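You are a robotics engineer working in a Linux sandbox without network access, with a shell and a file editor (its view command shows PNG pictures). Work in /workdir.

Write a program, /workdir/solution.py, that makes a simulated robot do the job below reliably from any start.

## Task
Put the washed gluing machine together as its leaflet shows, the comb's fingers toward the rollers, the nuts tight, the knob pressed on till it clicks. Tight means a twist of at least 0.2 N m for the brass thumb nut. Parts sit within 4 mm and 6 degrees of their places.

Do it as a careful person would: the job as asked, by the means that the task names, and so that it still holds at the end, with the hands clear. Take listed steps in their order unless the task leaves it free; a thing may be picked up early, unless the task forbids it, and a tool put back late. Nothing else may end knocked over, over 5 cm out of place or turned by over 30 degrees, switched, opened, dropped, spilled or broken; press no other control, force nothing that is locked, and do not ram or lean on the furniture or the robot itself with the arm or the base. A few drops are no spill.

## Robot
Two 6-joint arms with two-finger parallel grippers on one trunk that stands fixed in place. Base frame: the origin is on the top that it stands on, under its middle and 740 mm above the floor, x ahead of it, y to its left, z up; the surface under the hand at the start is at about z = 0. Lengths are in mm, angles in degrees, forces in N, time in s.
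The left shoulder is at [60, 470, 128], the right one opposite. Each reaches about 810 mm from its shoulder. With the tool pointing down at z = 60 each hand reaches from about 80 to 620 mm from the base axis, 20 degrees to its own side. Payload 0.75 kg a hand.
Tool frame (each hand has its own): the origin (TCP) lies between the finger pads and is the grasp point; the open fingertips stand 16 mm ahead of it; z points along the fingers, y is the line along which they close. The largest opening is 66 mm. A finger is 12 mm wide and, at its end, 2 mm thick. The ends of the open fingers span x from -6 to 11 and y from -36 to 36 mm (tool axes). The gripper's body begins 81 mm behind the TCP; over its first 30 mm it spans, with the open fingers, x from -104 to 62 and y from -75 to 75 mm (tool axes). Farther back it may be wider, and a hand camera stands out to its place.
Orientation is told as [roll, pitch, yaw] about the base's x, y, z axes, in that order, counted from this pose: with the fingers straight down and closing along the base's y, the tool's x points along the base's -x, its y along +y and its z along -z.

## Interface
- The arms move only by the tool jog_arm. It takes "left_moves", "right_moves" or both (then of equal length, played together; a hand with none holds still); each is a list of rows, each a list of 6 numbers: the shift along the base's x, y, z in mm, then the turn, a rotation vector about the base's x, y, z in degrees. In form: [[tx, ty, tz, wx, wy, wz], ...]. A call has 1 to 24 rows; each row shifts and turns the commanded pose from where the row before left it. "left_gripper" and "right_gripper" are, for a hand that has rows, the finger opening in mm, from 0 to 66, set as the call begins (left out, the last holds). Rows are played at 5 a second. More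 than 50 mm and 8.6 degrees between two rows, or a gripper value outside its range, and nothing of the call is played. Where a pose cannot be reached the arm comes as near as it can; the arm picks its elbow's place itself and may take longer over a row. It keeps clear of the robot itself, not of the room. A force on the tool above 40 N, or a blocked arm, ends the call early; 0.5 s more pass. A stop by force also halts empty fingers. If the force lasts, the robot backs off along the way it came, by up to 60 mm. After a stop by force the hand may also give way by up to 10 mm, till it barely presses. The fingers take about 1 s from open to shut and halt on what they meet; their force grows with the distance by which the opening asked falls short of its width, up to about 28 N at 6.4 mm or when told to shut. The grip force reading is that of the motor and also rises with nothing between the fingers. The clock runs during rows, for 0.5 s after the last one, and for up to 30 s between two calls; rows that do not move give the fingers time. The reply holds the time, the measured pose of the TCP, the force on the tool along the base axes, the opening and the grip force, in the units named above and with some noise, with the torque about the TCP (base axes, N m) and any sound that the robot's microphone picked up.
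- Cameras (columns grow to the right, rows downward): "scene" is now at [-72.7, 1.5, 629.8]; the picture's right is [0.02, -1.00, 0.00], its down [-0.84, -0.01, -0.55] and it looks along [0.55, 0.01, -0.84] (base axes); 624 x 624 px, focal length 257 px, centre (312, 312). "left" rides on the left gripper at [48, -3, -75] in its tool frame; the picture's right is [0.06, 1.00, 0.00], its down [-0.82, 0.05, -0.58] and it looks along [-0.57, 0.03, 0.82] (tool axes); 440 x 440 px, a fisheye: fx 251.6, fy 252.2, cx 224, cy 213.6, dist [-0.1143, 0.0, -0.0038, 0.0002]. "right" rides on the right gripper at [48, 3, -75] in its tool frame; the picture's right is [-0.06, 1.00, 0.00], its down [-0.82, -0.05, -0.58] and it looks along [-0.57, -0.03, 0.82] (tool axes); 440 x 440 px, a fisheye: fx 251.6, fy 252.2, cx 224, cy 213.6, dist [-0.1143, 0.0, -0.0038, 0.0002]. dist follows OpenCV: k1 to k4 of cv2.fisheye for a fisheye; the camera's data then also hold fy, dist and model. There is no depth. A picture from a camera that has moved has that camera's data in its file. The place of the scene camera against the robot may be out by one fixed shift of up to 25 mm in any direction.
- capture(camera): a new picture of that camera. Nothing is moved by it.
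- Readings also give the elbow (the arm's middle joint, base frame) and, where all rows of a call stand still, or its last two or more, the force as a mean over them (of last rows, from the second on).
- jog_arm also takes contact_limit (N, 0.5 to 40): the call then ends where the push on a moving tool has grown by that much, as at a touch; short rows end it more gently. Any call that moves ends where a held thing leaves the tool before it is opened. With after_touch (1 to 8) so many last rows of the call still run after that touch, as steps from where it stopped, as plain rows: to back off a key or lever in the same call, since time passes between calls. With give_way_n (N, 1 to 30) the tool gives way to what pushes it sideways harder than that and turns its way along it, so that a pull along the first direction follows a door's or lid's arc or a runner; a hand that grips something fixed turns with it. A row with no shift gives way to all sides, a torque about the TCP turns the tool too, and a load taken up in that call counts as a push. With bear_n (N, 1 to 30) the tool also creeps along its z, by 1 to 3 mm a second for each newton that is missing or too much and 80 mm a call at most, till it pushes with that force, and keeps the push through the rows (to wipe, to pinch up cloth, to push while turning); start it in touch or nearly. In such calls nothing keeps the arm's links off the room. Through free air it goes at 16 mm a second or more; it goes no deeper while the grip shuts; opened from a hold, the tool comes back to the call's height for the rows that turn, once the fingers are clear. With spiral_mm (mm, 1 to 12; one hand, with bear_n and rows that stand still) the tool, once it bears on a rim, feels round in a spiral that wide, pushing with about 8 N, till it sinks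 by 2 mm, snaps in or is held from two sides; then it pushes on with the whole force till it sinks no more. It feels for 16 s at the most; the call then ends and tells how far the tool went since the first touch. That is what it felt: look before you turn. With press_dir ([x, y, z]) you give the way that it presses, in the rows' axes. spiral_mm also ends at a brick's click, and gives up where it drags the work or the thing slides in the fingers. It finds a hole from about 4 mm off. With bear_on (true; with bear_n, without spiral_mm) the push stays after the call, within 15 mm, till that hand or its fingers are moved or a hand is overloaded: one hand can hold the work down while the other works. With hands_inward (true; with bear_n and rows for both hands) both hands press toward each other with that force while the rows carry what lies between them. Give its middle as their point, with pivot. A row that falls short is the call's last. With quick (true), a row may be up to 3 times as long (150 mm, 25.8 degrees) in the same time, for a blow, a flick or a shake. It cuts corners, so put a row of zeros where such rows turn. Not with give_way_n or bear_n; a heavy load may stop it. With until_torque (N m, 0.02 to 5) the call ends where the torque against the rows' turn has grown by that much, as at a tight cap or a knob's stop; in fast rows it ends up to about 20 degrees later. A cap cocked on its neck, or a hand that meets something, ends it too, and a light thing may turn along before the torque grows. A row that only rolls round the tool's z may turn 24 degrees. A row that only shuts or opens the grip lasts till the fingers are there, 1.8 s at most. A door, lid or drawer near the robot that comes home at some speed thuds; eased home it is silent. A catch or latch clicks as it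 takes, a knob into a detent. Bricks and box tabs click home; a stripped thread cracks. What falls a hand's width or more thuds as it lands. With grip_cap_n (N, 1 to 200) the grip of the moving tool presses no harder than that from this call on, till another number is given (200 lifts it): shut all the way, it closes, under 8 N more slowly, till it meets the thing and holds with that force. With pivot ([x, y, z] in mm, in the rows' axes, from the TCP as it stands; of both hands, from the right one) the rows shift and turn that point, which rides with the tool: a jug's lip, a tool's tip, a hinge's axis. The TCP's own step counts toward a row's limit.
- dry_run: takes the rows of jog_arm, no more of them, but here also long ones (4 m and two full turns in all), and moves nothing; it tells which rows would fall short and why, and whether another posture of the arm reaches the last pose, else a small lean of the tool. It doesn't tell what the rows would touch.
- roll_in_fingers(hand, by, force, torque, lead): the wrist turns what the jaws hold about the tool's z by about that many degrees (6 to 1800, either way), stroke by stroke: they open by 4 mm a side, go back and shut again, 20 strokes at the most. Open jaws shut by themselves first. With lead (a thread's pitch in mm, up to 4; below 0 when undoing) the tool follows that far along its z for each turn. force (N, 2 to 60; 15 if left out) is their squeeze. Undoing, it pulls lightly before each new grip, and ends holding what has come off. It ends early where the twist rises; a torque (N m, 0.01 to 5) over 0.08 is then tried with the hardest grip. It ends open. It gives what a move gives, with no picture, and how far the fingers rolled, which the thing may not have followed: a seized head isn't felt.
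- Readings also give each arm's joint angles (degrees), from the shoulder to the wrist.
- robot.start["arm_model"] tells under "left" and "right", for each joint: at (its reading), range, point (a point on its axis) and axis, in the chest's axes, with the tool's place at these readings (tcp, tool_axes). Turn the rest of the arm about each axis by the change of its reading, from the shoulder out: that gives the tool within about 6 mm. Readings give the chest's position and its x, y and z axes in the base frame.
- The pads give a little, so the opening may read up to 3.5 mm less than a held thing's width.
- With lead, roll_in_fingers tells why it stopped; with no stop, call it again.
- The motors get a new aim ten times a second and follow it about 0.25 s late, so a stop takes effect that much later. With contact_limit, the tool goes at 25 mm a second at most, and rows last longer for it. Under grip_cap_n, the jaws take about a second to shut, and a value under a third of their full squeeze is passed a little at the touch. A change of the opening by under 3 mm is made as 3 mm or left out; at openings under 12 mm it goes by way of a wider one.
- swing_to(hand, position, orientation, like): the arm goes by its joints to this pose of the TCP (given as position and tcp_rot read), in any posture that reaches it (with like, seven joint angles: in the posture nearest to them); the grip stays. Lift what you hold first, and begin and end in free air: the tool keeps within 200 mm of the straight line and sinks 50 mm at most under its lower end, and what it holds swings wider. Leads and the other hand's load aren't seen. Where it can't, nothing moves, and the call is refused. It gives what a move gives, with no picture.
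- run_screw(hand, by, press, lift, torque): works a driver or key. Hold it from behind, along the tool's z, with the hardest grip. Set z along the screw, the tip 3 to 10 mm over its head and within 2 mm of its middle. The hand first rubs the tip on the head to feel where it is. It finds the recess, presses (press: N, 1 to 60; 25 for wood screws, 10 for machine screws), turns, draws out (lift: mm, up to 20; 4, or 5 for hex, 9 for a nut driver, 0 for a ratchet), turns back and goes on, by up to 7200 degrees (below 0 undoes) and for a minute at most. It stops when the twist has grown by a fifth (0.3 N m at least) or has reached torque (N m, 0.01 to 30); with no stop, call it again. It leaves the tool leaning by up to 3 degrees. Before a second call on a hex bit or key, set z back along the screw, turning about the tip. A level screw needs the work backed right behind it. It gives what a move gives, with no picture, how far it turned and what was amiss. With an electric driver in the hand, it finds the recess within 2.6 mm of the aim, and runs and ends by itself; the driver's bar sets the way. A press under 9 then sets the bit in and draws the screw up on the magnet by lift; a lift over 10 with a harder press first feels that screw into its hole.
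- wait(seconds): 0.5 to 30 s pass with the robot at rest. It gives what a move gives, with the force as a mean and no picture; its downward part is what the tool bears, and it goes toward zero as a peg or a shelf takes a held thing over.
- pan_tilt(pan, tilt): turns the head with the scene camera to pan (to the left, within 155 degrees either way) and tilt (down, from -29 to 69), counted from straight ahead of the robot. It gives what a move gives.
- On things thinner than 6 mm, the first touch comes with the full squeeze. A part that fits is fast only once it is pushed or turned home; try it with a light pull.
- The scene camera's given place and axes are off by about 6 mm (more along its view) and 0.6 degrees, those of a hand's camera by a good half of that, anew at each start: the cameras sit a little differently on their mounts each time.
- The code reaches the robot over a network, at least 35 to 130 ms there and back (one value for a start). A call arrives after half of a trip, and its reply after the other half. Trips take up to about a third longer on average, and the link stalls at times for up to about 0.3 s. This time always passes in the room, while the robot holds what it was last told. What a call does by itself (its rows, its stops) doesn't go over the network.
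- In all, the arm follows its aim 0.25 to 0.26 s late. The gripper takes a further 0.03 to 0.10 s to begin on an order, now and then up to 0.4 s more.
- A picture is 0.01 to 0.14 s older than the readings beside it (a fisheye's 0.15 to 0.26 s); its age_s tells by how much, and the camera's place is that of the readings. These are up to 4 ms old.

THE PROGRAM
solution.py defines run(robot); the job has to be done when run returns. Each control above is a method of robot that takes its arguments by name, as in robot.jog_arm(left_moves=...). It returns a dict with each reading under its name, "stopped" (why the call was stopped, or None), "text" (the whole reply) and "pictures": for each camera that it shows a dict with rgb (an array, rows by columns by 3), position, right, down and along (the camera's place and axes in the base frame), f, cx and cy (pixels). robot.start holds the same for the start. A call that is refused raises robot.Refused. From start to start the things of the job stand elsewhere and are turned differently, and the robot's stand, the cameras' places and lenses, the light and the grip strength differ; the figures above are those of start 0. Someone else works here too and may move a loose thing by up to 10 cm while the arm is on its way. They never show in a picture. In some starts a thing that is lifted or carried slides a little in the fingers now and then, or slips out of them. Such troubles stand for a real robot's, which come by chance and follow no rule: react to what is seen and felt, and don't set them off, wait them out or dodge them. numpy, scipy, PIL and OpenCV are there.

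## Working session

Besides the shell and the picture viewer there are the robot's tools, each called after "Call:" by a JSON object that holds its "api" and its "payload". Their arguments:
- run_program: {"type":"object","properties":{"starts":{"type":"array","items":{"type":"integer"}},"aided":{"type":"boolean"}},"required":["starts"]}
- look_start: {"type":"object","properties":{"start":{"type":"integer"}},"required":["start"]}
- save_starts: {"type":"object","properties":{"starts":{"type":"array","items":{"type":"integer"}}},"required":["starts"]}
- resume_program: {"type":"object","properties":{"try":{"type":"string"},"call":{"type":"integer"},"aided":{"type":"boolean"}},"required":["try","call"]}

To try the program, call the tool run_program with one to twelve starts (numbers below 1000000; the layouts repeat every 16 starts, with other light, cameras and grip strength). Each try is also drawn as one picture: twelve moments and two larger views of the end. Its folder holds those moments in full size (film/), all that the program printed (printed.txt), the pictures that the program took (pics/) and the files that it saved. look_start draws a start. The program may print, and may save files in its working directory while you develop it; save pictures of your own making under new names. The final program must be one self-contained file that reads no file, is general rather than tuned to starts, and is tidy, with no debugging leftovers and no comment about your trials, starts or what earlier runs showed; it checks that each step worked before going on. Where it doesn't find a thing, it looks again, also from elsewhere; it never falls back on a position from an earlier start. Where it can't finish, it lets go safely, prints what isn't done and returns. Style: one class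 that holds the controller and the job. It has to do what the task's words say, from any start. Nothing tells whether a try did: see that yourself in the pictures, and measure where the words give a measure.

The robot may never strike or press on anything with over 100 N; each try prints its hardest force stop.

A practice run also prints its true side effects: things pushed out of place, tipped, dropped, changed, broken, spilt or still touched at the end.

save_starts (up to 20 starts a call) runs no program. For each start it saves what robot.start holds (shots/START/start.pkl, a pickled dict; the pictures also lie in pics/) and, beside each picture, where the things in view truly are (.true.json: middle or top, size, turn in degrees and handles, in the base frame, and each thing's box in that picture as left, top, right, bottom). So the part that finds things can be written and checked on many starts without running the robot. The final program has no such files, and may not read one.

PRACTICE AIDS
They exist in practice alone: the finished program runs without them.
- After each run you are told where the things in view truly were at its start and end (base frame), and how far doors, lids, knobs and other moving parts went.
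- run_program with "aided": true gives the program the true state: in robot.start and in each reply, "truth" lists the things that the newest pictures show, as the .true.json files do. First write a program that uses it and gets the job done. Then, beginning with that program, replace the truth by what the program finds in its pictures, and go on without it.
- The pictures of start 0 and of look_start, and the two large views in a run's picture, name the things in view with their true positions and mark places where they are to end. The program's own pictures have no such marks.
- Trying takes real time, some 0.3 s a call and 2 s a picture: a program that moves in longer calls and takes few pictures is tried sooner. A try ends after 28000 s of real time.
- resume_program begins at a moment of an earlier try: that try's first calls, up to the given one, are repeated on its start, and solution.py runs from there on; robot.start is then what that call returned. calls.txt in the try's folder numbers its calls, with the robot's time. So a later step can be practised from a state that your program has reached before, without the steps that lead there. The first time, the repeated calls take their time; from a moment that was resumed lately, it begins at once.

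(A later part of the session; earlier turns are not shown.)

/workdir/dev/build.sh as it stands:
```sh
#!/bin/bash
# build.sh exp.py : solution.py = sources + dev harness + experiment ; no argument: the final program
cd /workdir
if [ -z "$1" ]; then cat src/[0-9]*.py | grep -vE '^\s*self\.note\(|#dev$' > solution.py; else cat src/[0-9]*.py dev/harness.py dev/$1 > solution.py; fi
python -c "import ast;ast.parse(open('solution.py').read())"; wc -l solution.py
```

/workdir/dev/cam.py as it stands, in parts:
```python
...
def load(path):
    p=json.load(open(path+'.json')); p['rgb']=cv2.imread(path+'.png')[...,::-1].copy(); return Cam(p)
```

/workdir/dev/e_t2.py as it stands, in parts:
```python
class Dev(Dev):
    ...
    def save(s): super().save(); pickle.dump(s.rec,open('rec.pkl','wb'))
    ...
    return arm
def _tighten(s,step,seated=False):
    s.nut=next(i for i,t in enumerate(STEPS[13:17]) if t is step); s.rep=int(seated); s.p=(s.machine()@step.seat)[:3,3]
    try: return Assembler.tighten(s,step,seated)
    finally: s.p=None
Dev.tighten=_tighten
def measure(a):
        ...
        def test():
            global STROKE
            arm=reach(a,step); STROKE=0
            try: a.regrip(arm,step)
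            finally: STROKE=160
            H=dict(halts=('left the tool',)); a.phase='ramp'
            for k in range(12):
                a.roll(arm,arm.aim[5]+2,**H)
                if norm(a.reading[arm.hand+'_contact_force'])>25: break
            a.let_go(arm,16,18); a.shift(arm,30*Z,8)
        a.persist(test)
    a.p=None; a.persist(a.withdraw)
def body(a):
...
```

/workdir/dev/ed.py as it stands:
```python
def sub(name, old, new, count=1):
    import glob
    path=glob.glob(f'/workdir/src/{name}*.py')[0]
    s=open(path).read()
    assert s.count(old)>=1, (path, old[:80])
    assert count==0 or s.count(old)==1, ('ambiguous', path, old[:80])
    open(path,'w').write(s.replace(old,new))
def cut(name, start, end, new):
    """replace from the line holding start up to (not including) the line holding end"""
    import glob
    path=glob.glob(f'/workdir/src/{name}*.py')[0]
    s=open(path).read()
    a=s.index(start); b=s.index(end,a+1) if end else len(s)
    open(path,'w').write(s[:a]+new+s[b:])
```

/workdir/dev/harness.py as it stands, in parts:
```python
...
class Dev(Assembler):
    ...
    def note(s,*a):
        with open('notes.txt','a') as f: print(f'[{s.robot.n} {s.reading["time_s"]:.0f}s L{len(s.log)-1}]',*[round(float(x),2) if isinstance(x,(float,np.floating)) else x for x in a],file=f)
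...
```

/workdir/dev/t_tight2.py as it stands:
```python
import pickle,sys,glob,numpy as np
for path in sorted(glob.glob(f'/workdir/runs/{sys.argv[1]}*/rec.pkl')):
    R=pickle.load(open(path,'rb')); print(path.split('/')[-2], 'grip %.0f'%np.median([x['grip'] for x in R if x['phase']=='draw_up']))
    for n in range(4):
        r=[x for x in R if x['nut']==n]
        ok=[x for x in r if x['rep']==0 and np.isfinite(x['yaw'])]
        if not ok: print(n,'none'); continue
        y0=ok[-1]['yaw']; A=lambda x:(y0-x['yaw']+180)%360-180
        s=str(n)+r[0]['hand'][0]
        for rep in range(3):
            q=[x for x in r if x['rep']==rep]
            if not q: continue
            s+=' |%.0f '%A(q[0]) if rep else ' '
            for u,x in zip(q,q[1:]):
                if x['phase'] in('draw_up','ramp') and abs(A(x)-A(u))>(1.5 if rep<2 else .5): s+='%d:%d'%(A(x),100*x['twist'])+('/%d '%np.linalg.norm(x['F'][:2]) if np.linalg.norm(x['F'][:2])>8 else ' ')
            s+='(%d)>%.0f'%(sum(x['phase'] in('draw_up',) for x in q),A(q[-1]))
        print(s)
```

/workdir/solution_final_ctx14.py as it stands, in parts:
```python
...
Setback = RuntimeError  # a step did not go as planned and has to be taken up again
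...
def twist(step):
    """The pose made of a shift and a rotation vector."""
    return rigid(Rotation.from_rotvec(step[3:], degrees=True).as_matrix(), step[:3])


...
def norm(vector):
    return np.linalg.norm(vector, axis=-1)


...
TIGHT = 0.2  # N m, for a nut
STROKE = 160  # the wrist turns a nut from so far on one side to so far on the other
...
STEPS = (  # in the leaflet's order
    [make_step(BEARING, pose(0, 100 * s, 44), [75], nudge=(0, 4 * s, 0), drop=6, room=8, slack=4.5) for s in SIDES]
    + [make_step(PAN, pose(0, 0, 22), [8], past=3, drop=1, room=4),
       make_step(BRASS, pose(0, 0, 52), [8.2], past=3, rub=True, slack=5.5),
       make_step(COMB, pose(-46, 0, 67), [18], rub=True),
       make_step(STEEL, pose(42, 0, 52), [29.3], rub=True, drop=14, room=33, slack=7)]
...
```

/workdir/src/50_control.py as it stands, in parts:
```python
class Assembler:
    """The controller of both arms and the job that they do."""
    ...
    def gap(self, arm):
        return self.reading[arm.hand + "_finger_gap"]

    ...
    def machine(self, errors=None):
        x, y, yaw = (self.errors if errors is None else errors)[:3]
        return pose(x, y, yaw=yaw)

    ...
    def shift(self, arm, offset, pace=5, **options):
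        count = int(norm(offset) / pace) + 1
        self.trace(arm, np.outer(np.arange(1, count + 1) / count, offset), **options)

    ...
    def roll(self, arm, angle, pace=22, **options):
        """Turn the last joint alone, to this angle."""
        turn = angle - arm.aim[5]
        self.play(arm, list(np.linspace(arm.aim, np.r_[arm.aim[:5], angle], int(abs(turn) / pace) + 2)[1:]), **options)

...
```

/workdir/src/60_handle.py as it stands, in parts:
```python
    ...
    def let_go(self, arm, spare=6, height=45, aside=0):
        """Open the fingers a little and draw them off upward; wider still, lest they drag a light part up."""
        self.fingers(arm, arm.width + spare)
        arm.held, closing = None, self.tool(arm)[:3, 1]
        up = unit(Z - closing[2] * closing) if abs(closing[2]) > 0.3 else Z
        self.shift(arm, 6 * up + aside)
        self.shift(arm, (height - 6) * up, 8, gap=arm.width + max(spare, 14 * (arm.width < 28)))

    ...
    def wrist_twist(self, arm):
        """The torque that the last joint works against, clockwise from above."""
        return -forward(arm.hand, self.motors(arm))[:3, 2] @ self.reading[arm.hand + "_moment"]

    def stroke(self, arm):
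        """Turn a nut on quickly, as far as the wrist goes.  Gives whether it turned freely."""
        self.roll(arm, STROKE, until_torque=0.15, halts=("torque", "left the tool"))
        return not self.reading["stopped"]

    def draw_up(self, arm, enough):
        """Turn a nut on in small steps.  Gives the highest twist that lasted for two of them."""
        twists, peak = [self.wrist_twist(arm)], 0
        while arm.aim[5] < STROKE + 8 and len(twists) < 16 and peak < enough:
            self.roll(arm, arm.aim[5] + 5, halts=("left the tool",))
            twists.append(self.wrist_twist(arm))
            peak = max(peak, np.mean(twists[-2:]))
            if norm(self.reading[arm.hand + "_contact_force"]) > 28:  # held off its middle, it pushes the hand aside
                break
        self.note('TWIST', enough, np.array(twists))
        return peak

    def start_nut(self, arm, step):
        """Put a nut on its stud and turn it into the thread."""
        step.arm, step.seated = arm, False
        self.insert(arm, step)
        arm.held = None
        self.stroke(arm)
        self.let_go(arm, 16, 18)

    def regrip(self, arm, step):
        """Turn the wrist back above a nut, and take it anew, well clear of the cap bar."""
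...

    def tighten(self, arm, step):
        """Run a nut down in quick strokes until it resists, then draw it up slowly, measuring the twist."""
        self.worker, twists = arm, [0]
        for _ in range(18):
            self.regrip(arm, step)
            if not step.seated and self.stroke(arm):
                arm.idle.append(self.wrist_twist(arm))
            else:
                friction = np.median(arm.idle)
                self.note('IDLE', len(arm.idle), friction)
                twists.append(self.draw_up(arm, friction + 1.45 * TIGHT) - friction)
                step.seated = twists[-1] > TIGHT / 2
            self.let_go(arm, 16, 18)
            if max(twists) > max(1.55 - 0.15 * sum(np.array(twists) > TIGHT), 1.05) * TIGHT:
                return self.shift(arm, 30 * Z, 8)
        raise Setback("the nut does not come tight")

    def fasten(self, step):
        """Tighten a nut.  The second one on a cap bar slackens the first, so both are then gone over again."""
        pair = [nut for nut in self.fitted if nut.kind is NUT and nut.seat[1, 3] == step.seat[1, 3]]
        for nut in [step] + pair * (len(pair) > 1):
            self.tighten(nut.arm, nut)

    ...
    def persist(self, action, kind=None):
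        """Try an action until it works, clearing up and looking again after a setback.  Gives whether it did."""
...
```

Call:
{"api": "run_program", "payload": {"starts": [0], "aided": true}}

```text
start 0: the program ran to its end; ended at 58 s after 24 calls; force stops 0; side effects: none; picture: runs/061_start0/film.png
truly, at the start (base frame, mm): glue pan middle [482.0, -75.0, 14.0], turned 92.0 degrees; bronze half bearing middle [157.0, 75.0, 8.0], turned 44.0 degrees; white spacer block middle [400.0, -383.0, 21.0], turned -49.0 degrees; bronze half bearing middle [230.0, -333.0, 8.0], turned -56.0 degrees; black cap bar middle [218.0, -255.0, 6.0], turned -24.0 degrees; bronze half bearing middle [410.0, -177.0, 8.0], turned -88.0 degrees; white spacer block middle [217.0, -165.0, 21.0], turned 94.0 degrees; bronze half bearing middle [305.0, -315.0, 8.0], turned -69.0 degrees; black cap bar middle [406.0, -481.0, 6.0], turned 100.0 degrees; brass glue roller middle [231.0, 277.0, 38.0], turned -177.0 degrees; rubber feed roller middle [300.0, 289.0, 28.0], turned -177.0 degrees; steel metering roller middle [360.0, 293.0, 27.0], turned -177.0 degrees; pick-off comb middle [468.0, 248.0, 22.0], turned 113.0 degrees; brass thumb nut middle [271.0, -396.0, 7.0], turned 132.0 degrees; brass thumb nut middle [392.0, 48.0, 7.0], turned 55.0 degrees; brass thumb nut middle [155.0, -25.0, 7.0], turned -167.0 degrees
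truly, at the end (base frame, mm): glue pan middle [482.0, -75.0, 14.0], turned 92.0 degrees; bronze half bearing middle [157.0, 75.0, 8.0], turned 44.0 degrees; white spacer block middle [400.0, -383.0, 21.0], turned -49.0 degrees; bronze half bearing middle [230.0, -333.0, 8.0], turned -56.0 degrees; black cap bar middle [218.0, -255.0, 6.0], turned -24.0 degrees; bronze half bearing middle [410.0, -177.0, 8.0], turned -88.0 degrees; white spacer block middle [217.0, -165.0, 21.0], turned 94.0 degrees; bronze half bearing middle [305.0, -315.0, 8.0], turned -69.0 degrees; black cap bar middle [406.0, -481.0, 6.0], turned 100.0 degrees; brass glue roller middle [231.0, 277.0, 38.0], turned -177.0 degrees; rubber feed roller middle [300.0, 289.0, 28.0], turned -177.0 degrees; steel metering roller middle [360.0, 293.0, 27.0], turned -177.0 degrees; pick-off comb middle [468.0, 248.0, 22.0], turned 113.0 degrees; brass thumb nut middle [271.0, -396.0, 7.0], turned 132.0 degrees; brass thumb nut middle [392.0, 48.0, 7.0], turned 55.0 degrees; brass thumb nut middle [155.0, -25.0, 7.0], turned -167.0 degrees
[18 47s cpu8] bras:0 rubb:0 stee:0 pan:0 comb:0 knob:0 cap :0 spac:0 bear:0 nut:0 [301.00  -6.00]
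```

```bash
cd /workdir; python - <<'E'
import glob
from PIL import Image
ps=sorted(glob.glob('runs/061_start0/pics/*left.png'))[-3:]
Image.open(ps[0]).crop((40,0,400,260)).resize((1440,1040),Image.LANCZOS).save('/tmp/a.png')
E
```

```text
(no output)
```

View /tmp/a.png

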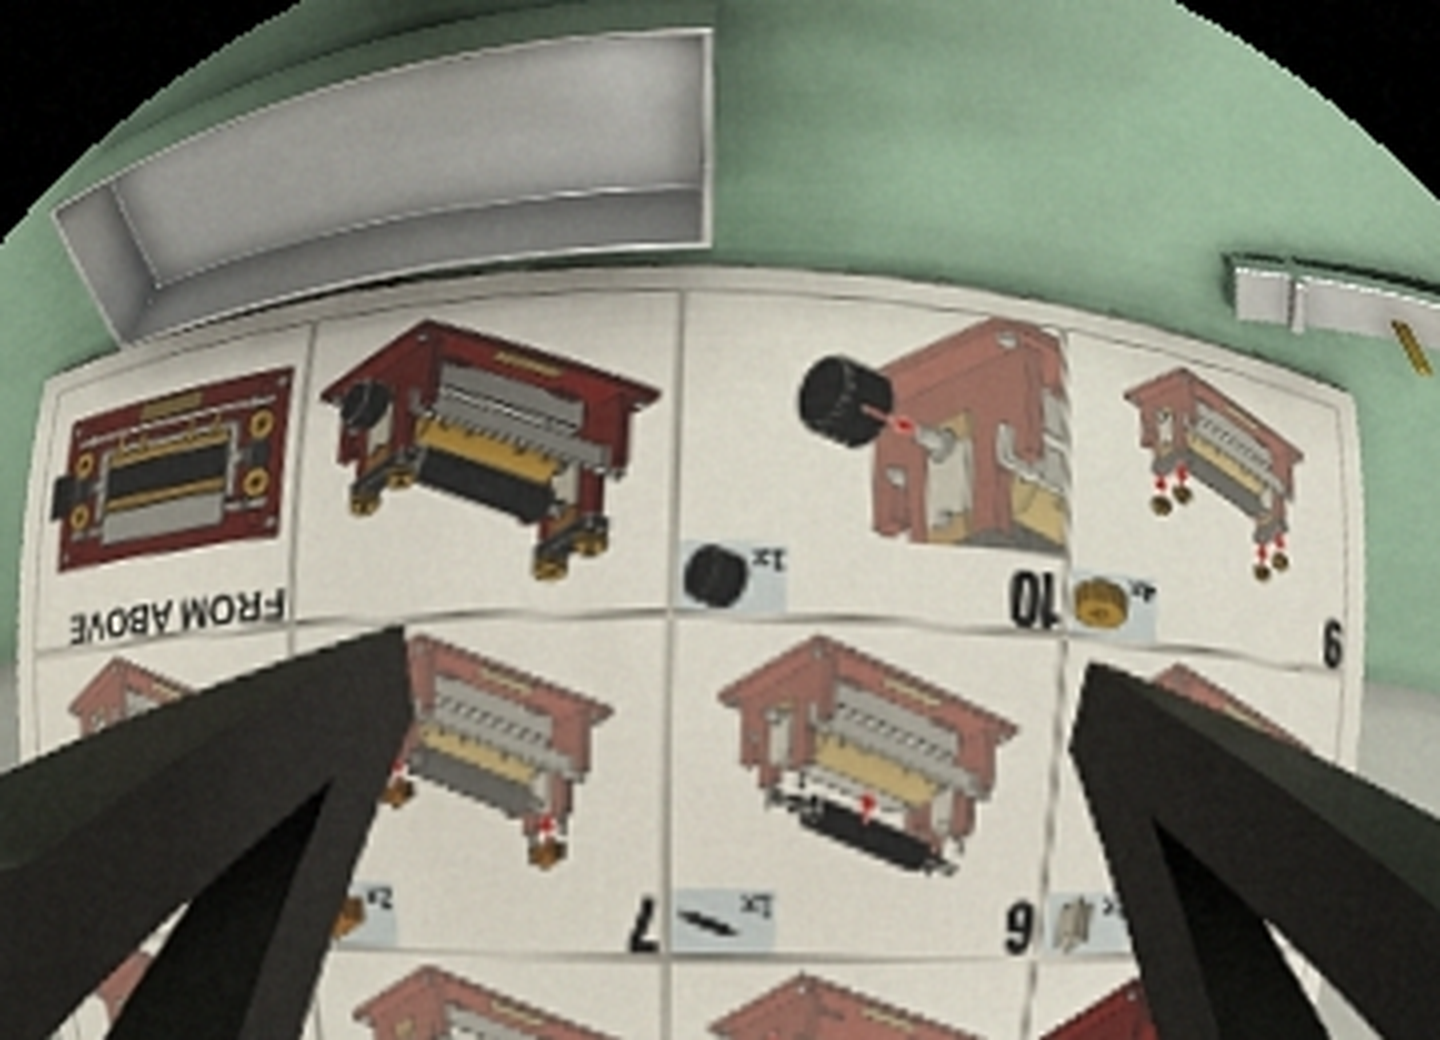

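```bash
cd /workdir; python - <<'E'
import pickle,glob,numpy as np
np.set_printoptions(precision=2,suppress=True,linewidth=170)
rounds=[]
for path in sorted(glob.glob('/workdir/runs/060*/rec.pkl')):
    R=pickle.load(open(path,'rb')); cur=[]
    for x in R:
        if x['phase']=='draw_up': cur.append(x)
        elif cur: rounds.append((path[-12:-8],cur)); cur=[]
for rep in (0,1):
    rs=[c for _,c in rounds if c[0]['rep']==rep]
    print(rep,len(rs))
    for k in (0,1,2,4,7,10,14):
        F=np.array([c[k]['F'] for c in rs if len(c)>k])
        print(' step',k,len(F),'xy',np.percentile(np.linalg.norm(F[:,:2],axis=1),(50,90,100)),'z',np.percentile(F[:,2],(0,50,100)))
J=[np.linalg.norm(b['F'])-np.linalg.norm(a['F']) for _,c in rounds for a,b in zip(c,c[1:])]
print('jumps',np.percentile(J,(50,90,99,100)))
for n,c in rounds:
    if c[0]['rep']==1 and n in('1008','1011'): print(n,c[0]['nut'],(100*np.array([x['twist'] for x in c])).astype(int),'gap %.1f'%c[-1]['gap'])
E
```

```text
0 41
 step 0 41 xy [ 2.28  9.55 14.14] z [-3.9  0.4  7.3]
 step 1 41 xy [ 3.45 12.09 18.92] z [-3.7  0.7  9. ]
 step 2 31 xy [ 6.3  14.15 21.69] z [-2.4  1.6 10.2]
 step 4 22 xy [ 8.65 17.09 25.24] z [-2.7   2.55 11.5 ]
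 step 7 13 xy [13.32 16.85 21.28] z [-1.3  4.1  7. ]
 step 10 10 xy [14.51 22.08 24.46] z [-0.4   1.95  6.2 ]
 step 14 6 xy [ 4.78 18.87 21.35] z [-1.1   3.65  7.2 ]
1 50
 step 0 50 xy [1.58 3.42 5.37] z [-1.    3.05  8.1 ]
 step 1 50 xy [2.15 4.36 6.02] z [0.6 3.7 8.2]
 step 2 42 xy [2.61 4.29 6.84] z [0.5 5.  8. ]
 step 4 37 xy [ 3.35  6.78 10.51] z [1.3 5.2 7.8]
 step 7 26 xy [ 6.31  9.41 11.63] z [0.9  5.45 7.4 ]
 step 10 25 xy [6.59 8.05 9.75] z [0.5 5.2 8. ]
 step 14 25 xy [4.03 5.16 6.58] z [-1.1  6.2  8.5]
jumps [0.54 3.23 5.89 7.58]
1008 0 [31 27 22 10 19 34 28 33 15 20 25 -4  7 16 15] gap 19.8
1008 0 [43 37] gap 24.6
1008 1 [46 34] gap 24.6
1008 2 [12 22 33 34 38 35 26 14 25 23 -2  6  7 14 25] gap 14.7
1008 2 [27 17  7 31 40 34 20 18 28 20 -3  5 12 11 17] gap 17.9
1008 3 [17 22 42 36] gap 24.6
1011 0 [27 27 17 15 15 28 41 34 28  7 22 19 -2  7 14] gap 20.8
1011 0 [ 30  43  34  30  17  25  18   1  14 -16 -14  15   4   1   4] gap 0.0
1011 1 [18 13 18 34 33 33 16 18 24 16  3 12 44 13 18] gap 18.1
1011 1 [22 11 10 27 38 35 16 15 26 20 -3  3 12 14 22] gap 18.6
1011 2 [ 9 21 26 33 35 27 32 13 16 28 -3  0  4 40 18] gap 19.2
1011 2 [30 21 19 12 28 35 34 24 16 22 -4 -4  1  4 43] gap 21.3
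1011 3 [20 13 15 31 37 30 14 19 26 20 -1  9 43 14 20] gap 18.4
1011 3 [28 18  2 20 31 29 25  6 18 24 -1  0 10 14 18] gap 18.9
1011 3 [28 23  9 17 26 30 24 19 19 25 23  1 10 33 12] gap 19.7
1011 3 [33 26 18 14 21 32 30 11  9 21 23 -2  8 29 49] gap 20.8
```

```bash
cd /workdir/dev; for f in ../runs/0[45]*/notes.txt; do grep -h " gap 24" $f | awk '{print $NF}' | sort -n | head -1; done | sort -n | tr '\n' ' ' | cut -c1-300; echo; python - <<'E'
from ed import *
cut('60','    def draw_up(','    def start_nut(','''    def draw_up(self, arm, enough):
        """Turn a nut on in small steps until it takes enough twist.  Gives the highest that lasted for two steps.

        The wrist also works against friction and, if the nut is held off its middle, against a push to the side.
        """
        twists, peak = [0], 0
        while arm.aim[5] < STROKE + 8 and len(twists) < 16 and peak < enough:
            self.roll(arm, arm.aim[5] + 5, halts=("left the tool",))
            push = self.reading[arm.hand + "_contact_force"]
            if norm(push) > 25 or self.gap(arm) < arm.width - 3.5:
                break
            twists.append(self.wrist_twist(arm) - np.median(arm.idle) - 0.004 * max(norm(push[:2]) - 3, 0))
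            peak = max(peak, np.mean(twists[-2:]))
        self.note('TWIST', enough, np.median(arm.idle), np.array(twists), self.gap(arm))
        return peak

''')
cut('60','    def tighten(','    def fasten(','''    def tighten(self, arm, step):
        """Run a nut down in quick strokes until it resists, then draw it up slowly, measuring the twist.

        It is taken well beyond tight; less far if the fingers keep slipping on it before that.
        """
        self.worker, enough = arm, 1.45 * TIGHT
        for _ in range(18):
            self.regrip(arm, step)
            reached = 0
            if not step.seated and self.stroke(arm):
                arm.idle.append(self.wrist_twist(arm))
            else:
                reached = self.draw_up(arm, enough)
            step.seated = reached > TIGHT / 2
            self.let_go(arm, 16, 18)
            if reached >= enough:
                return self.shift(arm, 30 * Z, 8)
            if reached > TIGHT:
                enough = max(enough - 0.15 * TIGHT, 1.05 * TIGHT)
        raise Setback("the nut does not come tight")

''')
E
python - <<'E'
import pickle,glob,numpy as np
g=[[] for _ in range(15)]
for path in sorted(glob.glob('/workdir/runs/060*/rec.pkl')):
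    k=0
    for x in pickle.load(open(path,'rb')):
        if x['phase']=='draw_up': g[k].append(x['gap']); k+=1
        else: k=0
for k in range(15): print(k,np.percentile(g[k],(0,10,50,90)).round(1))
E
```

```text
23.6 23.7 24.8 25.3 25.4 25.5 25.9 26.0 27.3 27.7 27.7 27.8 28.1 28.3 28.5 28.6 28.7 29.2 29.4 29.5 29.6 29.7 29.7 29.8 29.8 29.8 30.1 30.4 30.5 30.5 30.7 30.8 30.9 30.9 30.9 31.5 31.7 31.7 31.7 31.8 32.1 32.2 32.3 32.3 32.3 32.3 32.4 32.4 32.4 32.5 32.5 32.5 32.5 32.5 32.5 32.5 32.5 32.5 32.5 32.6 

0 [17.3 24.1 24.5 24.8]
1 [12.6 24.1 24.5 25. ]
2 [11.2 22.3 24.5 24.8]
3 [ 0.  22.  24.3 24.7]
4 [ 0.  22.1 24.2 24.6]
5 [ 0.  22.7 24.3 24.6]
6 [ 0.  21.8 24.5 24.8]
7 [ 0.  21.3 24.1 24.6]
8 [ 0.  20.6 23.8 24.4]
9 [ 0.  18.8 23.6 24. ]
10 [ 0.  17.2 22.4 23.8]
11 [ 0.   3.3 21.6 23.3]
12 [ 0.   0.  20.8 22.4]
13 [ 0.   0.  20.  21.4]
14 [ 0.   0.  18.7 21.1]
```

```bash
cd /workdir/dev; python - <<'E'
from ed import *
sub('60','def draw_up(self, arm, enough):','def draw_up(self, arm, step, enough):')
sub('60','''self.gap(arm))
        return peak
''','''self.gap(arm))
        step.seated = peak > TIGHT / 2 or len(twists) < 16
        return peak
''')
sub('60','''                reached = self.draw_up(arm, enough)
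            step.seated = reached > TIGHT / 2
''','''                reached = self.draw_up(arm, step, enough)
''')
s=open('e_t2.py').read()
a=s.index('def _tighten'); b=s.index('Dev.tighten=')
s=s[:a]+'''PASSES={}
def _tighten(s,arm,step):
    s.nut=next(i for i,t in enumerate(STEPS[13:17]) if t is step); s.rep=min(PASSES.get(s.nut,0),1); s.p=(s.machine()@step.seat)[:3,3]
    try: Assembler.tighten(s,arm,step); PASSES[s.nut]=1
    finally: s.p=None
'''+s[b:]
s=s.replace('''            a.let_go(arm,16,18); a.shift(arm,30*Z,8)
        a.persist(test)
    a.p=None''','''            a.let_go(arm,16,18); a.shift(arm,30*Z,8)
        a.persist(test)
    a.p=None''')
s=s.replace("a.phase='ramp'\n            for k in range(12):\n                a.roll(arm,arm.aim[5]+2,**H)","a.phase='ramp'\n            for k in range(14):\n                a.roll(arm,arm.aim[5]+2,**H)")
open('e_t2.py','w').write(s)
E
sed -n '/def draw_up/,/def start_nut/p;/def tighten/,/def fasten/p' ../src/60_handle.py; ./build.sh e_t2.py; for f in ../runs/0[45]*/notes.txt; do echo $(grep -h " gap 24" $f | awk '{print $NF}' | sort -n | head -1) $f; done | grep -v "^\.\." | sort -n | head -6
```

```text
    def draw_up(self, arm, step, enough):
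        """Turn a nut on in small steps until it takes enough twist.  Gives the highest that lasted for two steps.

        The wrist also works against friction and, if the nut is held off its middle, against a push to the side.
        """
        twists, peak = [0], 0
        while arm.aim[5] < STROKE + 8 and len(twists) < 16 and peak < enough:
            self.roll(arm, arm.aim[5] + 5, halts=("left the tool",))
            push = self.reading[arm.hand + "_contact_force"]
            if norm(push) > 25 or self.gap(arm) < arm.width - 3.5:
                break
            twists.append(self.wrist_twist(arm) - np.median(arm.idle) - 0.004 * max(norm(push[:2]) - 3, 0))
            peak = max(peak, np.mean(twists[-2:]))
        self.note('TWIST', enough, np.median(arm.idle), np.array(twists), self.gap(arm))
        step.seated = peak > TIGHT / 2 or len(twists) < 16
        return peak

    def start_nut(self, arm, step):
    def tighten(self, arm, step):
        """Run a nut down in quick strokes until it resists, then draw it up slowly, measuring the twist.

        It is taken well beyond tight; less far if the fingers keep slipping on it before that.
        """
        self.worker, enough = arm, 1.45 * TIGHT
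        for _ in range(18):
            self.regrip(arm, step)
            reached = 0
            if not step.seated and self.stroke(arm):
                arm.idle.append(self.wrist_twist(arm))
            else:
                reached = self.draw_up(arm, step, enough)
            self.let_go(arm, 16, 18)
            if reached >= enough:
                return self.shift(arm, 30 * Z, 8)
            if reached > TIGHT:
                enough = max(enough - 0.15 * TIGHT, 1.05 * TIGHT)
        raise Setback("the nut does not come tight")

    def fasten(self, step):
2345 solution.py
23.6 ../runs/045_start215/notes.txt
23.7 ../runs/055_start264/notes.txt
24.8 ../runs/040_start75/notes.txt
25.3 ../runs/049_start203/notes.txt
25.4 ../runs/052_start203/notes.txt
25.5 ../runs/051_start203/notes.txt
```

Call:
{"api": "run_program", "payload": {"starts": [215,264,75,1009,1010,1012,1014,1017,1021], "aided": true}}

```text
start 215: the program ran to its end; ended at 2357 s after 1340 calls; force stops 0; side effects: none; picture: runs/062_start215/film.png
truly, at the start (base frame, mm): 
truly, at the end (base frame, mm): glue pan middle [301.0, -49.0, 22.0], turned 90.0 degrees; bronze half bearing middle [300.0, 50.0, 44.0], turned 90.0 degrees; white spacer block middle [300.0, -150.0, 73.0], turned 90.0 degrees; bronze half bearing middle [300.0, 50.0, 102.0], turned 90.0 degrees; black cap bar middle [300.0, 50.0, 117.0], turned -90.0 degrees; white spacer block middle [300.0, 50.0, 73.0], turned -90.0 degrees; bronze half bearing middle [300.0, -150.0, 102.0], turned -90.0 degrees; black cap bar middle [300.0, -150.0, 117.0], turned 90.0 degrees; brass glue roller middle [300.0, -56.0, 52.0], turned -180.0 degrees; rubber feed roller middle [300.0, -51.0, 94.0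], turned 0.0 degrees; steel metering roller middle [342.0, -50.0, 52.0], turned -180.0 degrees; pick-off comb middle [263.0, -50.0, 67.0], turned -90.0 degrees; brass thumb nut middle [325.0, 50.0, 130.0], turned 47.0 degrees; brass thumb nut middle [275.0, 50.0, 130.0], turned -128.0 degrees; brass thumb nut middle [275.0, -150.0, 130.0], turned -159.0 degrees; brass thumb nut middle [325.0, -150.0, 130.0], turned -160.0 degrees
[58 195s cpu90] comb:2 [294.00 -50.00]
Setback: the brass roller slipped out of the left hand.
[1222 2230s cpu353] undone [] wall 2343

start 264: the program ran to its end; ended at 3271 s after 1591 calls; force stops 0; side effects: none; picture: runs/062_start264/film.png
truly, at the start (base frame, mm): 
truly, at the end (base frame, mm): glue pan middle [200.0, -1.0, 22.0], turned -90.0 degrees; bronze half bearing middle [200.0, 100.0, 44.0], turned 90.0 degrees; white spacer block middle [200.0, 100.0, 73.0], turned -90.0 degrees; bronze half bearing middle [200.0, -100.0, 102.0], turned -90.0 degrees; black cap bar middle [201.0, -100.0, 117.0], turned 91.0 degrees; white spacer block middle [200.0, -100.0, 73.0], turned 90.0 degrees; bronze half bearing middle [200.0, 100.0, 102.0], turned 90.0 degrees; black cap bar middle [199.0, 100.0, 117.0], turned -90.0 degrees; brass glue roller middle [200.0, -7.0, 52.0], turned -180.0 degrees; rubber feed roller middle [200.0, -1.0, 94.0], turned 0.0 degrees; steel metering roller middle [242.0, -1.0, 52.0], turned -180.0 degrees; pick-off comb middle [162.0, 1.0, 67.0], turned -90.0 degrees; brass thumb nut middle [225.0, -100.0, 130.0], turned 21.0 degrees; brass thumb nut middle [175.0, -100.0, 130.0], turned 13.0 degrees; brass thumb nut middle [225.0, 100.0, 130.0], turned -132.0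 degrees; brass thumb nut middle [175.0, 100.0, 130.0], turned 119.0 degrees
[53 191s cpu93] complete [199.00   3.00]
Setback: the bearing slipped out of the left hand.
Setback: the pan does not lie where it was seen.
Setback: the steel roller slipped out of the left hand.
Setback: the steel roller does not lie where it was seen.
[1473 3135s cpu782] undone [] wall 3356

start 75: the program ran to its end; ended at 2430 s after 1378 calls; force stops 0; side effects: none; picture: runs/062_start75/film.png
truly, at the start (base frame, mm): glue pan middle [441.0, -44.0, 14.0], turned 92.0 degrees; bronze half bearing middle [305.0, -264.0, 8.0], turned 111.0 degrees; white spacer block middle [235.0, -444.0, 21.0], turned 75.0 degrees; bronze half bearing middle [223.0, -347.0, 8.0], turned -74.0 degrees; black cap bar middle [191.0, -58.0, 6.0], turned -26.0 degrees; bronze half bearing middle [289.0, -364.0, 8.0], turned -155.0 degrees; white spacer block middle [471.0, -400.0, 21.0], turned 135.0 degrees; bronze half bearing middle [149.0, -344.0, 8.0], turned -86.0 degrees; black cap bar middle [408.0, -494.0, 6.0], turned -149.0 degrees; brass glue roller middle [160.0, 172.0, 38.0], turned -164.0 degrees; rubber feed roller middle [224.0, 199.0, 28.0], turned -164.0 degrees; steel metering roller middle [282.0, 216.0, 27.0], turned -164.0 degrees; pick-off comb middle [498.0, 184.0, 11.0], turned -93.0 degrees; brass thumb nut middle [116.0, -133.0, 7.0], turned 25.0 degrees; brass thumb nut middle [537.0, -438.0, 7.0], turned 9.0 degrees; brass thumb nut middle [487.0, -157.0, 7.0], turned 22.0 degrees
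truly, at the end (base frame, mm): glue pan middle [301.0, -49.0, 22.0], turned 90.0 degrees; bronze half bearing middle [300.0, 50.0, 44.0], turned -90.0 degrees; white spacer block middle [300.0, 50.0, 73.0], turned -90.0 degrees; bronze half bearing middle [300.0, 50.0, 102.0], turned 90.0 degrees; black cap bar middle [300.0, 50.0, 117.0], turned 90.0 degrees; white spacer block middle [300.0, -150.0, 73.0], turned 90.0 degrees; bronze half bearing middle [300.0, -150.0, 102.0], turned -90.0 degrees; black cap bar middle [301.0, -150.0, 117.0], turned -90.0 degrees; brass glue roller middle [300.0, -56.0, 52.0], turned -180.0 degrees; rubber feed roller middle [300.0, -49.0, 94.0], turned 0.0 degrees; steel metering roller middle [342.0, -50.0, 52.0], turned -180.0 degrees; pick-off comb middle [263.0, -51.0, 67.0], turned -90.0 degrees; brass thumb nut middle [325.0, 50.0, 130.0], turned 30.0 degrees; brass thumb nut middle [325.0, -150.0, 130.0], turned 44.0 degrees; brass thumb nut middle [275.0, -150.0, 130.0], turned -98.0 degrees; brass thumb nut middle [275.0, 50.0, 130.0], turned 31.0 degrees
[57 203s cpu92] complete [300.00 -52.00]
[1261 2299s cpu389] undone [] wall 2486

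start 1009: the program ran to its end; ended at 2564 s after 1452 calls; force stops 0; side effects: none; picture: runs/062_start1009/film.png
truly, at the start (base frame, mm): glue pan middle [438.0, 63.0, 14.0], turned -90.0 degrees; bronze half bearing middle [106.0, 15.0, 8.0], turned 160.0 degrees; white spacer block middle [316.0, 163.0, 21.0], turned 177.0 degrees; bronze half bearing middle [247.0, -305.0, 8.0], turned -53.0 degrees; black cap bar middle [544.0, -462.0, 6.0], turned -86.0 degrees; bronze half bearing middle [270.0, -193.0, 8.0], turned 127.0 degrees; white spacer block middle [557.0, -340.0, 21.0], turned -103.0 degrees; bronze half bearing middle [120.0, -301.0, 8.0], turned -125.0 degrees; black cap bar middle [459.0, -115.0, 6.0], turned 178.0 degrees; brass glue roller middle [261.0, 382.0, 38.0], turned 159.0 degrees; rubber feed roller middle [328.0, 365.0, 28.0], turned 159.0 degrees; steel metering roller middle [384.0, 343.0, 27.0], turned 159.0 degrees; pick-off comb middle [518.0, 360.0, 11.0], turned -91.0 degrees; brass thumb nut middle [268.0, -410.0, 7.0], turned -132.0 degrees; brass thumb nut middle [197.0, -234.0, 7.0], turned -72.0 degrees; brass thumb nut middle [439.0, -339.0, 7.0], turned -89.0 degrees
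truly, at the end (base frame, mm): glue pan middle [299.0, 0.0, 22.0], turned -90.0 degrees; bronze half bearing middle [300.0, 100.0, 44.0], turned 90.0 degrees; white spacer block middle [300.0, 100.0, 73.0], turned -90.0 degrees; bronze half bearing middle [300.0, 100.0, 102.0], turned 90.0 degrees; black cap bar middle [299.0, 101.0, 117.0], turned 90.0 degrees; white spacer block middle [300.0, -100.0, 73.0], turned -90.0 degrees; bronze half bearing middle [300.0, -100.0, 102.0], turned 90.0 degrees; black cap bar middle [299.0, -100.0, 117.0], turned 91.0 degrees; brass glue roller middle [301.0, -6.0, 52.0], turned 0.0 degrees; rubber feed roller middle [301.0, -1.0, 94.0], turned -180.0 degrees; steel metering roller middle [342.0, 1.0, 52.0], turned 180.0 degrees; pick-off comb middle [262.0, -1.0, 67.0], turned -90.0 degrees; brass thumb nut middle [325.0, -100.0, 130.0], turned -80.0 degrees; brass thumb nut middle [275.0, 100.0, 130.0], turned -56.0 degrees; brass thumb nut middle [275.0, -100.0, 130.0], turned -55.0 degrees; brass thumb nut middle [325.0, 100.0, 130.0], turned 52.0 degrees
[57 198s cpu92] comb:3 [296.00   2.00]
Setback: the brass roller does not go in.
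[1333 2431s cpu337] undone [] wall 2507

start 1010: the program ran to its end; ended at 2447 s after 1327 calls; force stops 0; side effects: none; picture: runs/062_start1010/film.png
truly, at the start (base frame, mm): glue pan middle [457.0, 92.0, 14.0], turned 105.0 degrees; bronze half bearing middle [559.0, -418.0, 8.0], turned 6.0 degrees; white spacer block middle [178.0, -293.0, 21.0], turned -155.0 degrees; bronze half bearing middle [252.0, -333.0, 8.0], turned -99.0 degrees; black cap bar middle [154.0, -103.0, 6.0], turned 86.0 degrees; bronze half bearing middle [443.0, -228.0, 8.0], turned -81.0 degrees; white spacer block middle [539.0, -348.0, 21.0], turned 129.0 degrees; bronze half bearing middle [376.0, -417.0, 8.0], turned -58.0 degrees; black cap bar middle [321.0, -306.0, 6.0], turned 12.0 degrees; brass glue roller middle [159.0, 244.0, 38.0], turned 174.0 degrees; rubber feed roller middle [229.0, 245.0, 28.0], turned 174.0 degrees; steel metering roller middle [289.0, 239.0, 27.0], turned 174.0 degrees; pick-off comb middle [346.0, 214.0, 24.0], turned 77.0 degrees; brass thumb nut middle [390.0, -273.0, 7.0], turned 144.0 degrees; brass thumb nut middle [68.0, -261.0, 7.0], turned -24.0 degrees; brass thumb nut middle [173.0, -192.0, 7.0], turned -152.0 degrees
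truly, at the end (base frame, mm): glue pan middle [299.0, -51.0, 22.0], turned 90.0 degrees; bronze half bearing middle [300.0, 50.0, 44.0], turned -90.0 degrees; white spacer block middle [300.0, 50.0, 73.0], turned -90.0 degrees; bronze half bearing middle [300.0, -150.0, 102.0], turned -90.0 degrees; black cap bar middle [300.0, 50.0, 117.0], turned -90.0 degrees; white spacer block middle [300.0, -150.0, 73.0], turned -90.0 degrees; bronze half bearing middle [300.0, 50.0, 102.0], turned 90.0 degrees; black cap bar middle [300.0, -150.0, 117.0], turned -90.0 degrees; brass glue roller middle [300.0, -57.0, 52.0], turned -180.0 degrees; rubber feed roller middle [300.0, -50.0, 94.0], turned -180.0 degrees; steel metering roller middle [342.0, -51.0, 52.0], turned 180.0 degrees; pick-off comb middle [262.0, -51.0, 67.0], turned -90.0 degrees; brass thumb nut middle [275.0, -150.0, 130.0], turned -173.0 degrees; brass thumb nut middle [325.0, 50.0, 130.0], turned -26.0 degrees; brass thumb nut middle [275.0, 50.0, 130.0], turned -124.0 degrees; brass thumb nut middle [325.0, -150.0, 130.0], turned -63.0 degrees
[61 212s cpu95] stee:2 spac:3 [303.00 -48.00]
Setback: no comb is seen within reach.
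[1210 2318s cpu355] undone [] wall 2398

start 1012: the program ran to its end; ended at 2667 s after 1511 calls; force stops 0; side effects: none; picture: runs/062_start1012/film.png
truly, at the start (base frame, mm): glue pan middle [451.0, -44.0, 14.0], turned 95.0 degrees; bronze half bearing middle [167.0, -90.0, 8.0], turned -143.0 degrees; white spacer block middle [312.0, -285.0, 21.0], turned 158.0 degrees; bronze half bearing middle [119.0, -324.0, 8.0], turned -130.0 degrees; black cap bar middle [445.0, -175.0, 6.0], turned -67.0 degrees; bronze half bearing middle [164.0, -226.0, 8.0], turned -60.0 degrees; white spacer block middle [254.0, -517.0, 21.0], turned -1.0 degrees; bronze half bearing middle [278.0, -350.0, 8.0], turned -125.0 degrees; black cap bar middle [476.0, -349.0, 6.0], turned 105.0 degrees; brass glue roller middle [159.0, 262.0, 38.0], turned 178.0 degrees; rubber feed roller middle [228.0, 267.0, 28.0], turned 178.0 degrees; steel metering roller middle [288.0, 264.0, 27.0], turned 178.0 degrees; pick-off comb middle [498.0, 275.0, 11.0], turned 89.0 degrees; brass thumb nut middle [378.0, -384.0, 7.0], turned -1.0 degrees; brass thumb nut middle [208.0, -543.0, 7.0], turned -2.0 degrees; brass thumb nut middle [333.0, -384.0, 7.0], turned -77.0 degrees
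truly, at the end (base frame, mm): glue pan middle [301.0, -49.0, 22.0], turned 90.0 degrees; bronze half bearing middle [300.0, 50.0, 44.0], turned -90.0 degrees; white spacer block middle [300.0, 50.0, 73.0], turned -90.0 degrees; bronze half bearing middle [300.0, -150.0, 102.0], turned -90.0 degrees; black cap bar middle [300.0, -151.0, 117.0], turned 90.0 degrees; white spacer block middle [300.0, -150.0, 73.0], turned -90.0 degrees; bronze half bearing middle [300.0, 50.0, 102.0], turned 90.0 degrees; black cap bar middle [299.0, 50.0, 117.0], turned -90.0 degrees; brass glue roller middle [300.0, -56.0, 52.0], turned -180.0 degrees; rubber feed roller middle [300.0, -51.0, 94.0], turned 0.0 degrees; steel metering roller middle [342.0, -51.0, 52.0], turned -180.0 degrees; pick-off comb middle [262.0, -51.0, 67.0], turned -90.0 degrees; brass thumb nut middle [275.0, 50.0, 130.0], turned 70.0 degrees; brass thumb nut middle [275.0, -150.0, 130.0], turned 30.0 degrees; brass thumb nut middle [325.0, 50.0, 130.0], turned -14.0 degrees; brass thumb nut middle [325.0, -150.0, 130.0], turned 11.0 degrees
[55 190s cpu82] complete [299.00 -51.00]
[1394 2541s cpu403] undone [] wall 2571

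start 1014: the program ran to its end; ended at 2446 s after 1293 calls; force stops 0; side effects: none; picture: runs/062_start1014/film.png
truly, at the start (base frame, mm): 
truly, at the end (base frame, mm): glue pan middle [300.0, -1.0, 22.0], turned 90.0 degrees; bronze half bearing middle [300.0, 100.0, 44.0], turned -90.0 degrees; white spacer block middle [300.0, -100.0, 73.0], turned -90.0 degrees; bronze half bearing middle [300.0, -100.0, 102.0], turned 90.0 degrees; black cap bar middle [300.0, 100.0, 117.0], turned -89.0 degrees; white spacer block middle [300.0, 100.0, 73.0], turned -90.0 degrees; bronze half bearing middle [300.0, 100.0, 102.0], turned 90.0 degrees; black cap bar middle [301.0, -100.0, 117.0], turned 90.0 degrees; brass glue roller middle [300.0, -7.0, 52.0], turned 0.0 degrees; rubber feed roller middle [300.0, 1.0, 94.0], turned -180.0 degrees; steel metering roller middle [342.0, -1.0, 52.0], turned 0.0 degrees; pick-off comb middle [263.0, 0.0, 67.0], turned -90.0 degrees; brass thumb nut middle [325.0, 100.0, 130.0], turned -26.0 degrees; brass thumb nut middle [275.0, 100.0, 130.0], turned 87.0 degrees; brass thumb nut middle [275.0, -100.0, 130.0], turned -105.0 degrees; brass thumb nut middle [325.0, -100.0, 130.0], turned 34.0 degrees
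[57 194s cpu91] complete [300.00   2.00]
Setback: the pan does not lie where it was seen.
Setback: the comb slipped out of the left hand.
Setback: the nut slipped out of the right hand.
[1174 2313s cpu407] undone [] wall 2432

start 1017: the program ran to its end; ended at 2186 s after 1183 calls; force stops 0; side effects: none; picture: runs/062_start1017/film.png
truly, at the start (base frame, mm): glue pan middle [462.0, -3.0, 14.0], turned -77.0 degrees; bronze half bearing middle [373.0, -411.0, 8.0], turned -31.0 degrees; white spacer block middle [122.0, -335.0, 21.0], turned -129.0 degrees; bronze half bearing middle [230.0, -333.0, 8.0], turned -91.0 degrees; black cap bar middle [395.0, -215.0, 6.0], turned 73.0 degrees; bronze half bearing middle [133.0, -149.0, 8.0], turned 142.0 degrees; white spacer block middle [183.0, -119.0, 21.0], turned 158.0 degrees; bronze half bearing middle [288.0, -413.0, 8.0], turned -61.0 degrees; black cap bar middle [242.0, -507.0, 6.0], turned -47.0 degrees; brass glue roller middle [244.0, 253.0, 38.0], turned -165.0 degrees; rubber feed roller middle [309.0, 278.0, 28.0], turned -165.0 degrees; steel metering roller middle [367.0, 294.0, 27.0], turned -165.0 degrees; pick-off comb middle [435.0, 312.0, 23.0], turned -75.0 degrees; brass thumb nut middle [352.0, -333.0, 7.0], turned -21.0 degrees; brass thumb nut middle [416.0, -350.0, 7.0], turned -36.0 degrees; brass thumb nut middle [440.0, -411.0, 7.0], turned 124.0 degrees
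truly, at the end (base frame, mm): glue pan middle [300.0, -49.0, 22.0], turned -90.0 degrees; bronze half bearing middle [300.0, 50.0, 44.0], turned 90.0 degrees; white spacer block middle [300.0, -150.0, 73.0], turned -90.0 degrees; bronze half bearing middle [300.0, -150.0, 102.0], turned -90.0 degrees; black cap bar middle [300.0, -150.0, 117.0], turned 90.0 degrees; white spacer block middle [300.0, 50.0, 73.0], turned -90.0 degrees; bronze half bearing middle [300.0, 50.0, 102.0], turned 90.0 degrees; black cap bar middle [300.0, 50.0, 117.0], turned 90.0 degrees; brass glue roller middle [300.0, -56.0, 52.0], turned 180.0 degrees; rubber feed roller middle [300.0, -49.0, 94.0], turned 0.0 degrees; steel metering roller middle [342.0, -50.0, 52.0], turned 180.0 degrees; pick-off comb middle [263.0, -51.0, 67.0], turned -90.0 degrees; brass thumb nut middle [325.0, -150.0, 130.0], turned 21.0 degrees; brass thumb nut middle [275.0, 50.0, 130.0], turned 6.0 degrees; brass thumb nut middle [275.0, -150.0, 130.0], turned -159.0 degrees; brass thumb nut middle [325.0, 50.0, 130.0], turned 141.0 degrees
[52 180s cpu78] complete [301.00 -48.00]
Setback: the cap bar slipped out of the right hand.
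Setback: the knob does not lie where it was seen.
[1064 2054s cpu331] undone [] wall 2179

start 1021: the program ran to its end; ended at 2316 s after 1259 calls; force stops 0; side effects: none; picture: runs/062_start1021/film.png
truly, at the start (base frame, mm): 
truly, at the end (base frame, mm): glue pan middle [299.0, 1.0, 22.0], turned -90.0 degrees; white spacer block middle [300.0, -100.0, 73.0], turned -90.0 degrees; bronze half bearing middle [300.0, -100.0, 102.0], turned -90.0 degrees; black cap bar middle [300.0, -100.0, 117.0], turned -90.0 degrees; bronze half bearing middle [300.0, 100.0, 44.0], turned 90.0 degrees; white spacer block middle [300.0, 100.0, 73.0], turned -90.0 degrees; bronze half bearing middle [300.0, 100.0, 102.0], turned 90.0 degrees; black cap bar middle [300.0, 100.0, 117.0], turned -90.0 degrees; brass glue roller middle [300.0, -7.0, 52.0], turned 0.0 degrees; rubber feed roller middle [300.0, 0.0, 94.0], turned 0.0 degrees; steel metering roller middle [342.0, -1.0, 52.0], turned -180.0 degrees; pick-off comb middle [263.0, 0.0, 67.0], turned -90.0 degrees; brass thumb nut middle [325.0, -100.0, 130.0], turned 50.0 degrees; brass thumb nut middle [325.0, 100.0, 130.0], turned -157.0 degrees; brass thumb nut middle [275.0, -100.0, 130.0], turned 8.0 degrees; brass thumb nut middle [275.0, 100.0, 130.0], turned -153.0 degrees
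[53 175s cpu80] complete [296.00  -4.00]
Setback: no comb is seen within reach.
Setback: the knob has swung round in the fingers.
[1142 2194s cpu410] undone [] wall 2347
```

```bash
cd /workdir; python dev/t_tight2.py 062
```

```text
062_start1009 grip 26
0 none
1l (13)>0 |0 (16)>1 |1 2:40 3:30 (0)>3
2r (23)>0 |0 3:29 7:41 (3)>8 |8 9:41 10:29 (0)>10
3r (18)>0 |0 (29)>3 |3 4:41 (0)>4
062_start1010 grip 33
0l (22)>0 |0 6:36 (5)>7 |7 8:24 9:43 10:49 11:48 12:39 (0)>12
1l (3)>0 |0 (13)>2 |2 3:39 (0)>3
2 none
3r (2)>0 |0 (5)>1 |1 2:39 3:18 (0)>3
062_start1012 grip 29
0l 0:42 (22)>0 |0 4:21 7:32 (18)>12 |12 13:42 14:39 15:33 (0)>15
1l -15:12 -11:17 -8:26 -5:32 -3:38 0:42 (16)>0 |0 (21)>2 |2 3:43 4:27 (0)>4
2 none
3r (24)>0 |0 (26)>1 |1 2:37 3:25 (0)>3
062_start1014 grip 33
0l (2)>0 |0 2:22 6:36 8:36 (6)>8 |8 9:41 10:45 11:47 12:38 (0)>12
1l -1:38 (11)>0 |0 (7)>2 |2 3:36 (0)>3
2 none
3r -24:20 -16:11 -11:21 -6:28 -3:36 0:42 (10)>0 |0 (12)>1 |1 2:50 3:45 4:38 (0)>4
062_start1017 grip 33
0 none
1l (3)>0 |0 (3)>0 |0 1:41 2:49 3:23/9 (0)>3
2r -12:8 -8:21 -3:34 0:43 (4)>0 |0 2:16 6:28 9:34 12:42 (5)>12 |12 13:39 15:47 16:52 17:53 18:53 (0)>19
3r -14:14 -10:28 -6:31 -3:39 0:42 (5)>0 |0 2:48 (2)>3 |3 4:38 5:26 (0)>5
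062_start1021 grip 33
0l -11:13 -8:26 -5:31 -2:38 0:43 (5)>0 |0 5:18 9:32 11:31 14:45 (8)>14 |14 15:45 16:32 (0)>16
1 none
2r -13:10 -9:16 -6:19 -3:35 0:43 (5)>0 |0 4:24 7:24 9:28 11:37 13:37 16:6/11 (14)>17 |17 18:35 19:51 (0)>19
3r (3)>0 |0 (6)>0 |0 1:23 2:46 3:40 (0)>3
062_start215 grip 24
0l -1:42 (7)>0 |0 4:27 8:34 11:35 (18)>13 |13 14:40 15:40 16:34 (0)>16
1l (18)>0 |0 (17)>2 |2 3:39 (0)>3
2 none
3r (25)>0 |0 2:49 (2)>2 |2 3:28 4:36 (0)>4
062_start264 grip 24
0l -8:26 -4:34 (27)>0 |0 4:23 8:32 10:32 (20)>13 |13 14:30 (0)>14
1 none
2r -3:30 0:39 (5)>0 |0 4:20 9:22 (19)>14 |14 15:33 (0)>15
3r (30)>0 |0 2:49 6:56 (10)>6 |6 7:29 8:29 (0)>8
062_start75 grip 25
0l (14)>0 |-1 1:16 6:34 (41)>11 |11 12:26 (0)>12
1 none
2r (28)>0 |0 4:28 6:30 9:39 (27)>11 |11 12:26 (0)>12
3r 0:57/9 (6)>0 |0 (17)>2 |2 3:16 (0)>3
```

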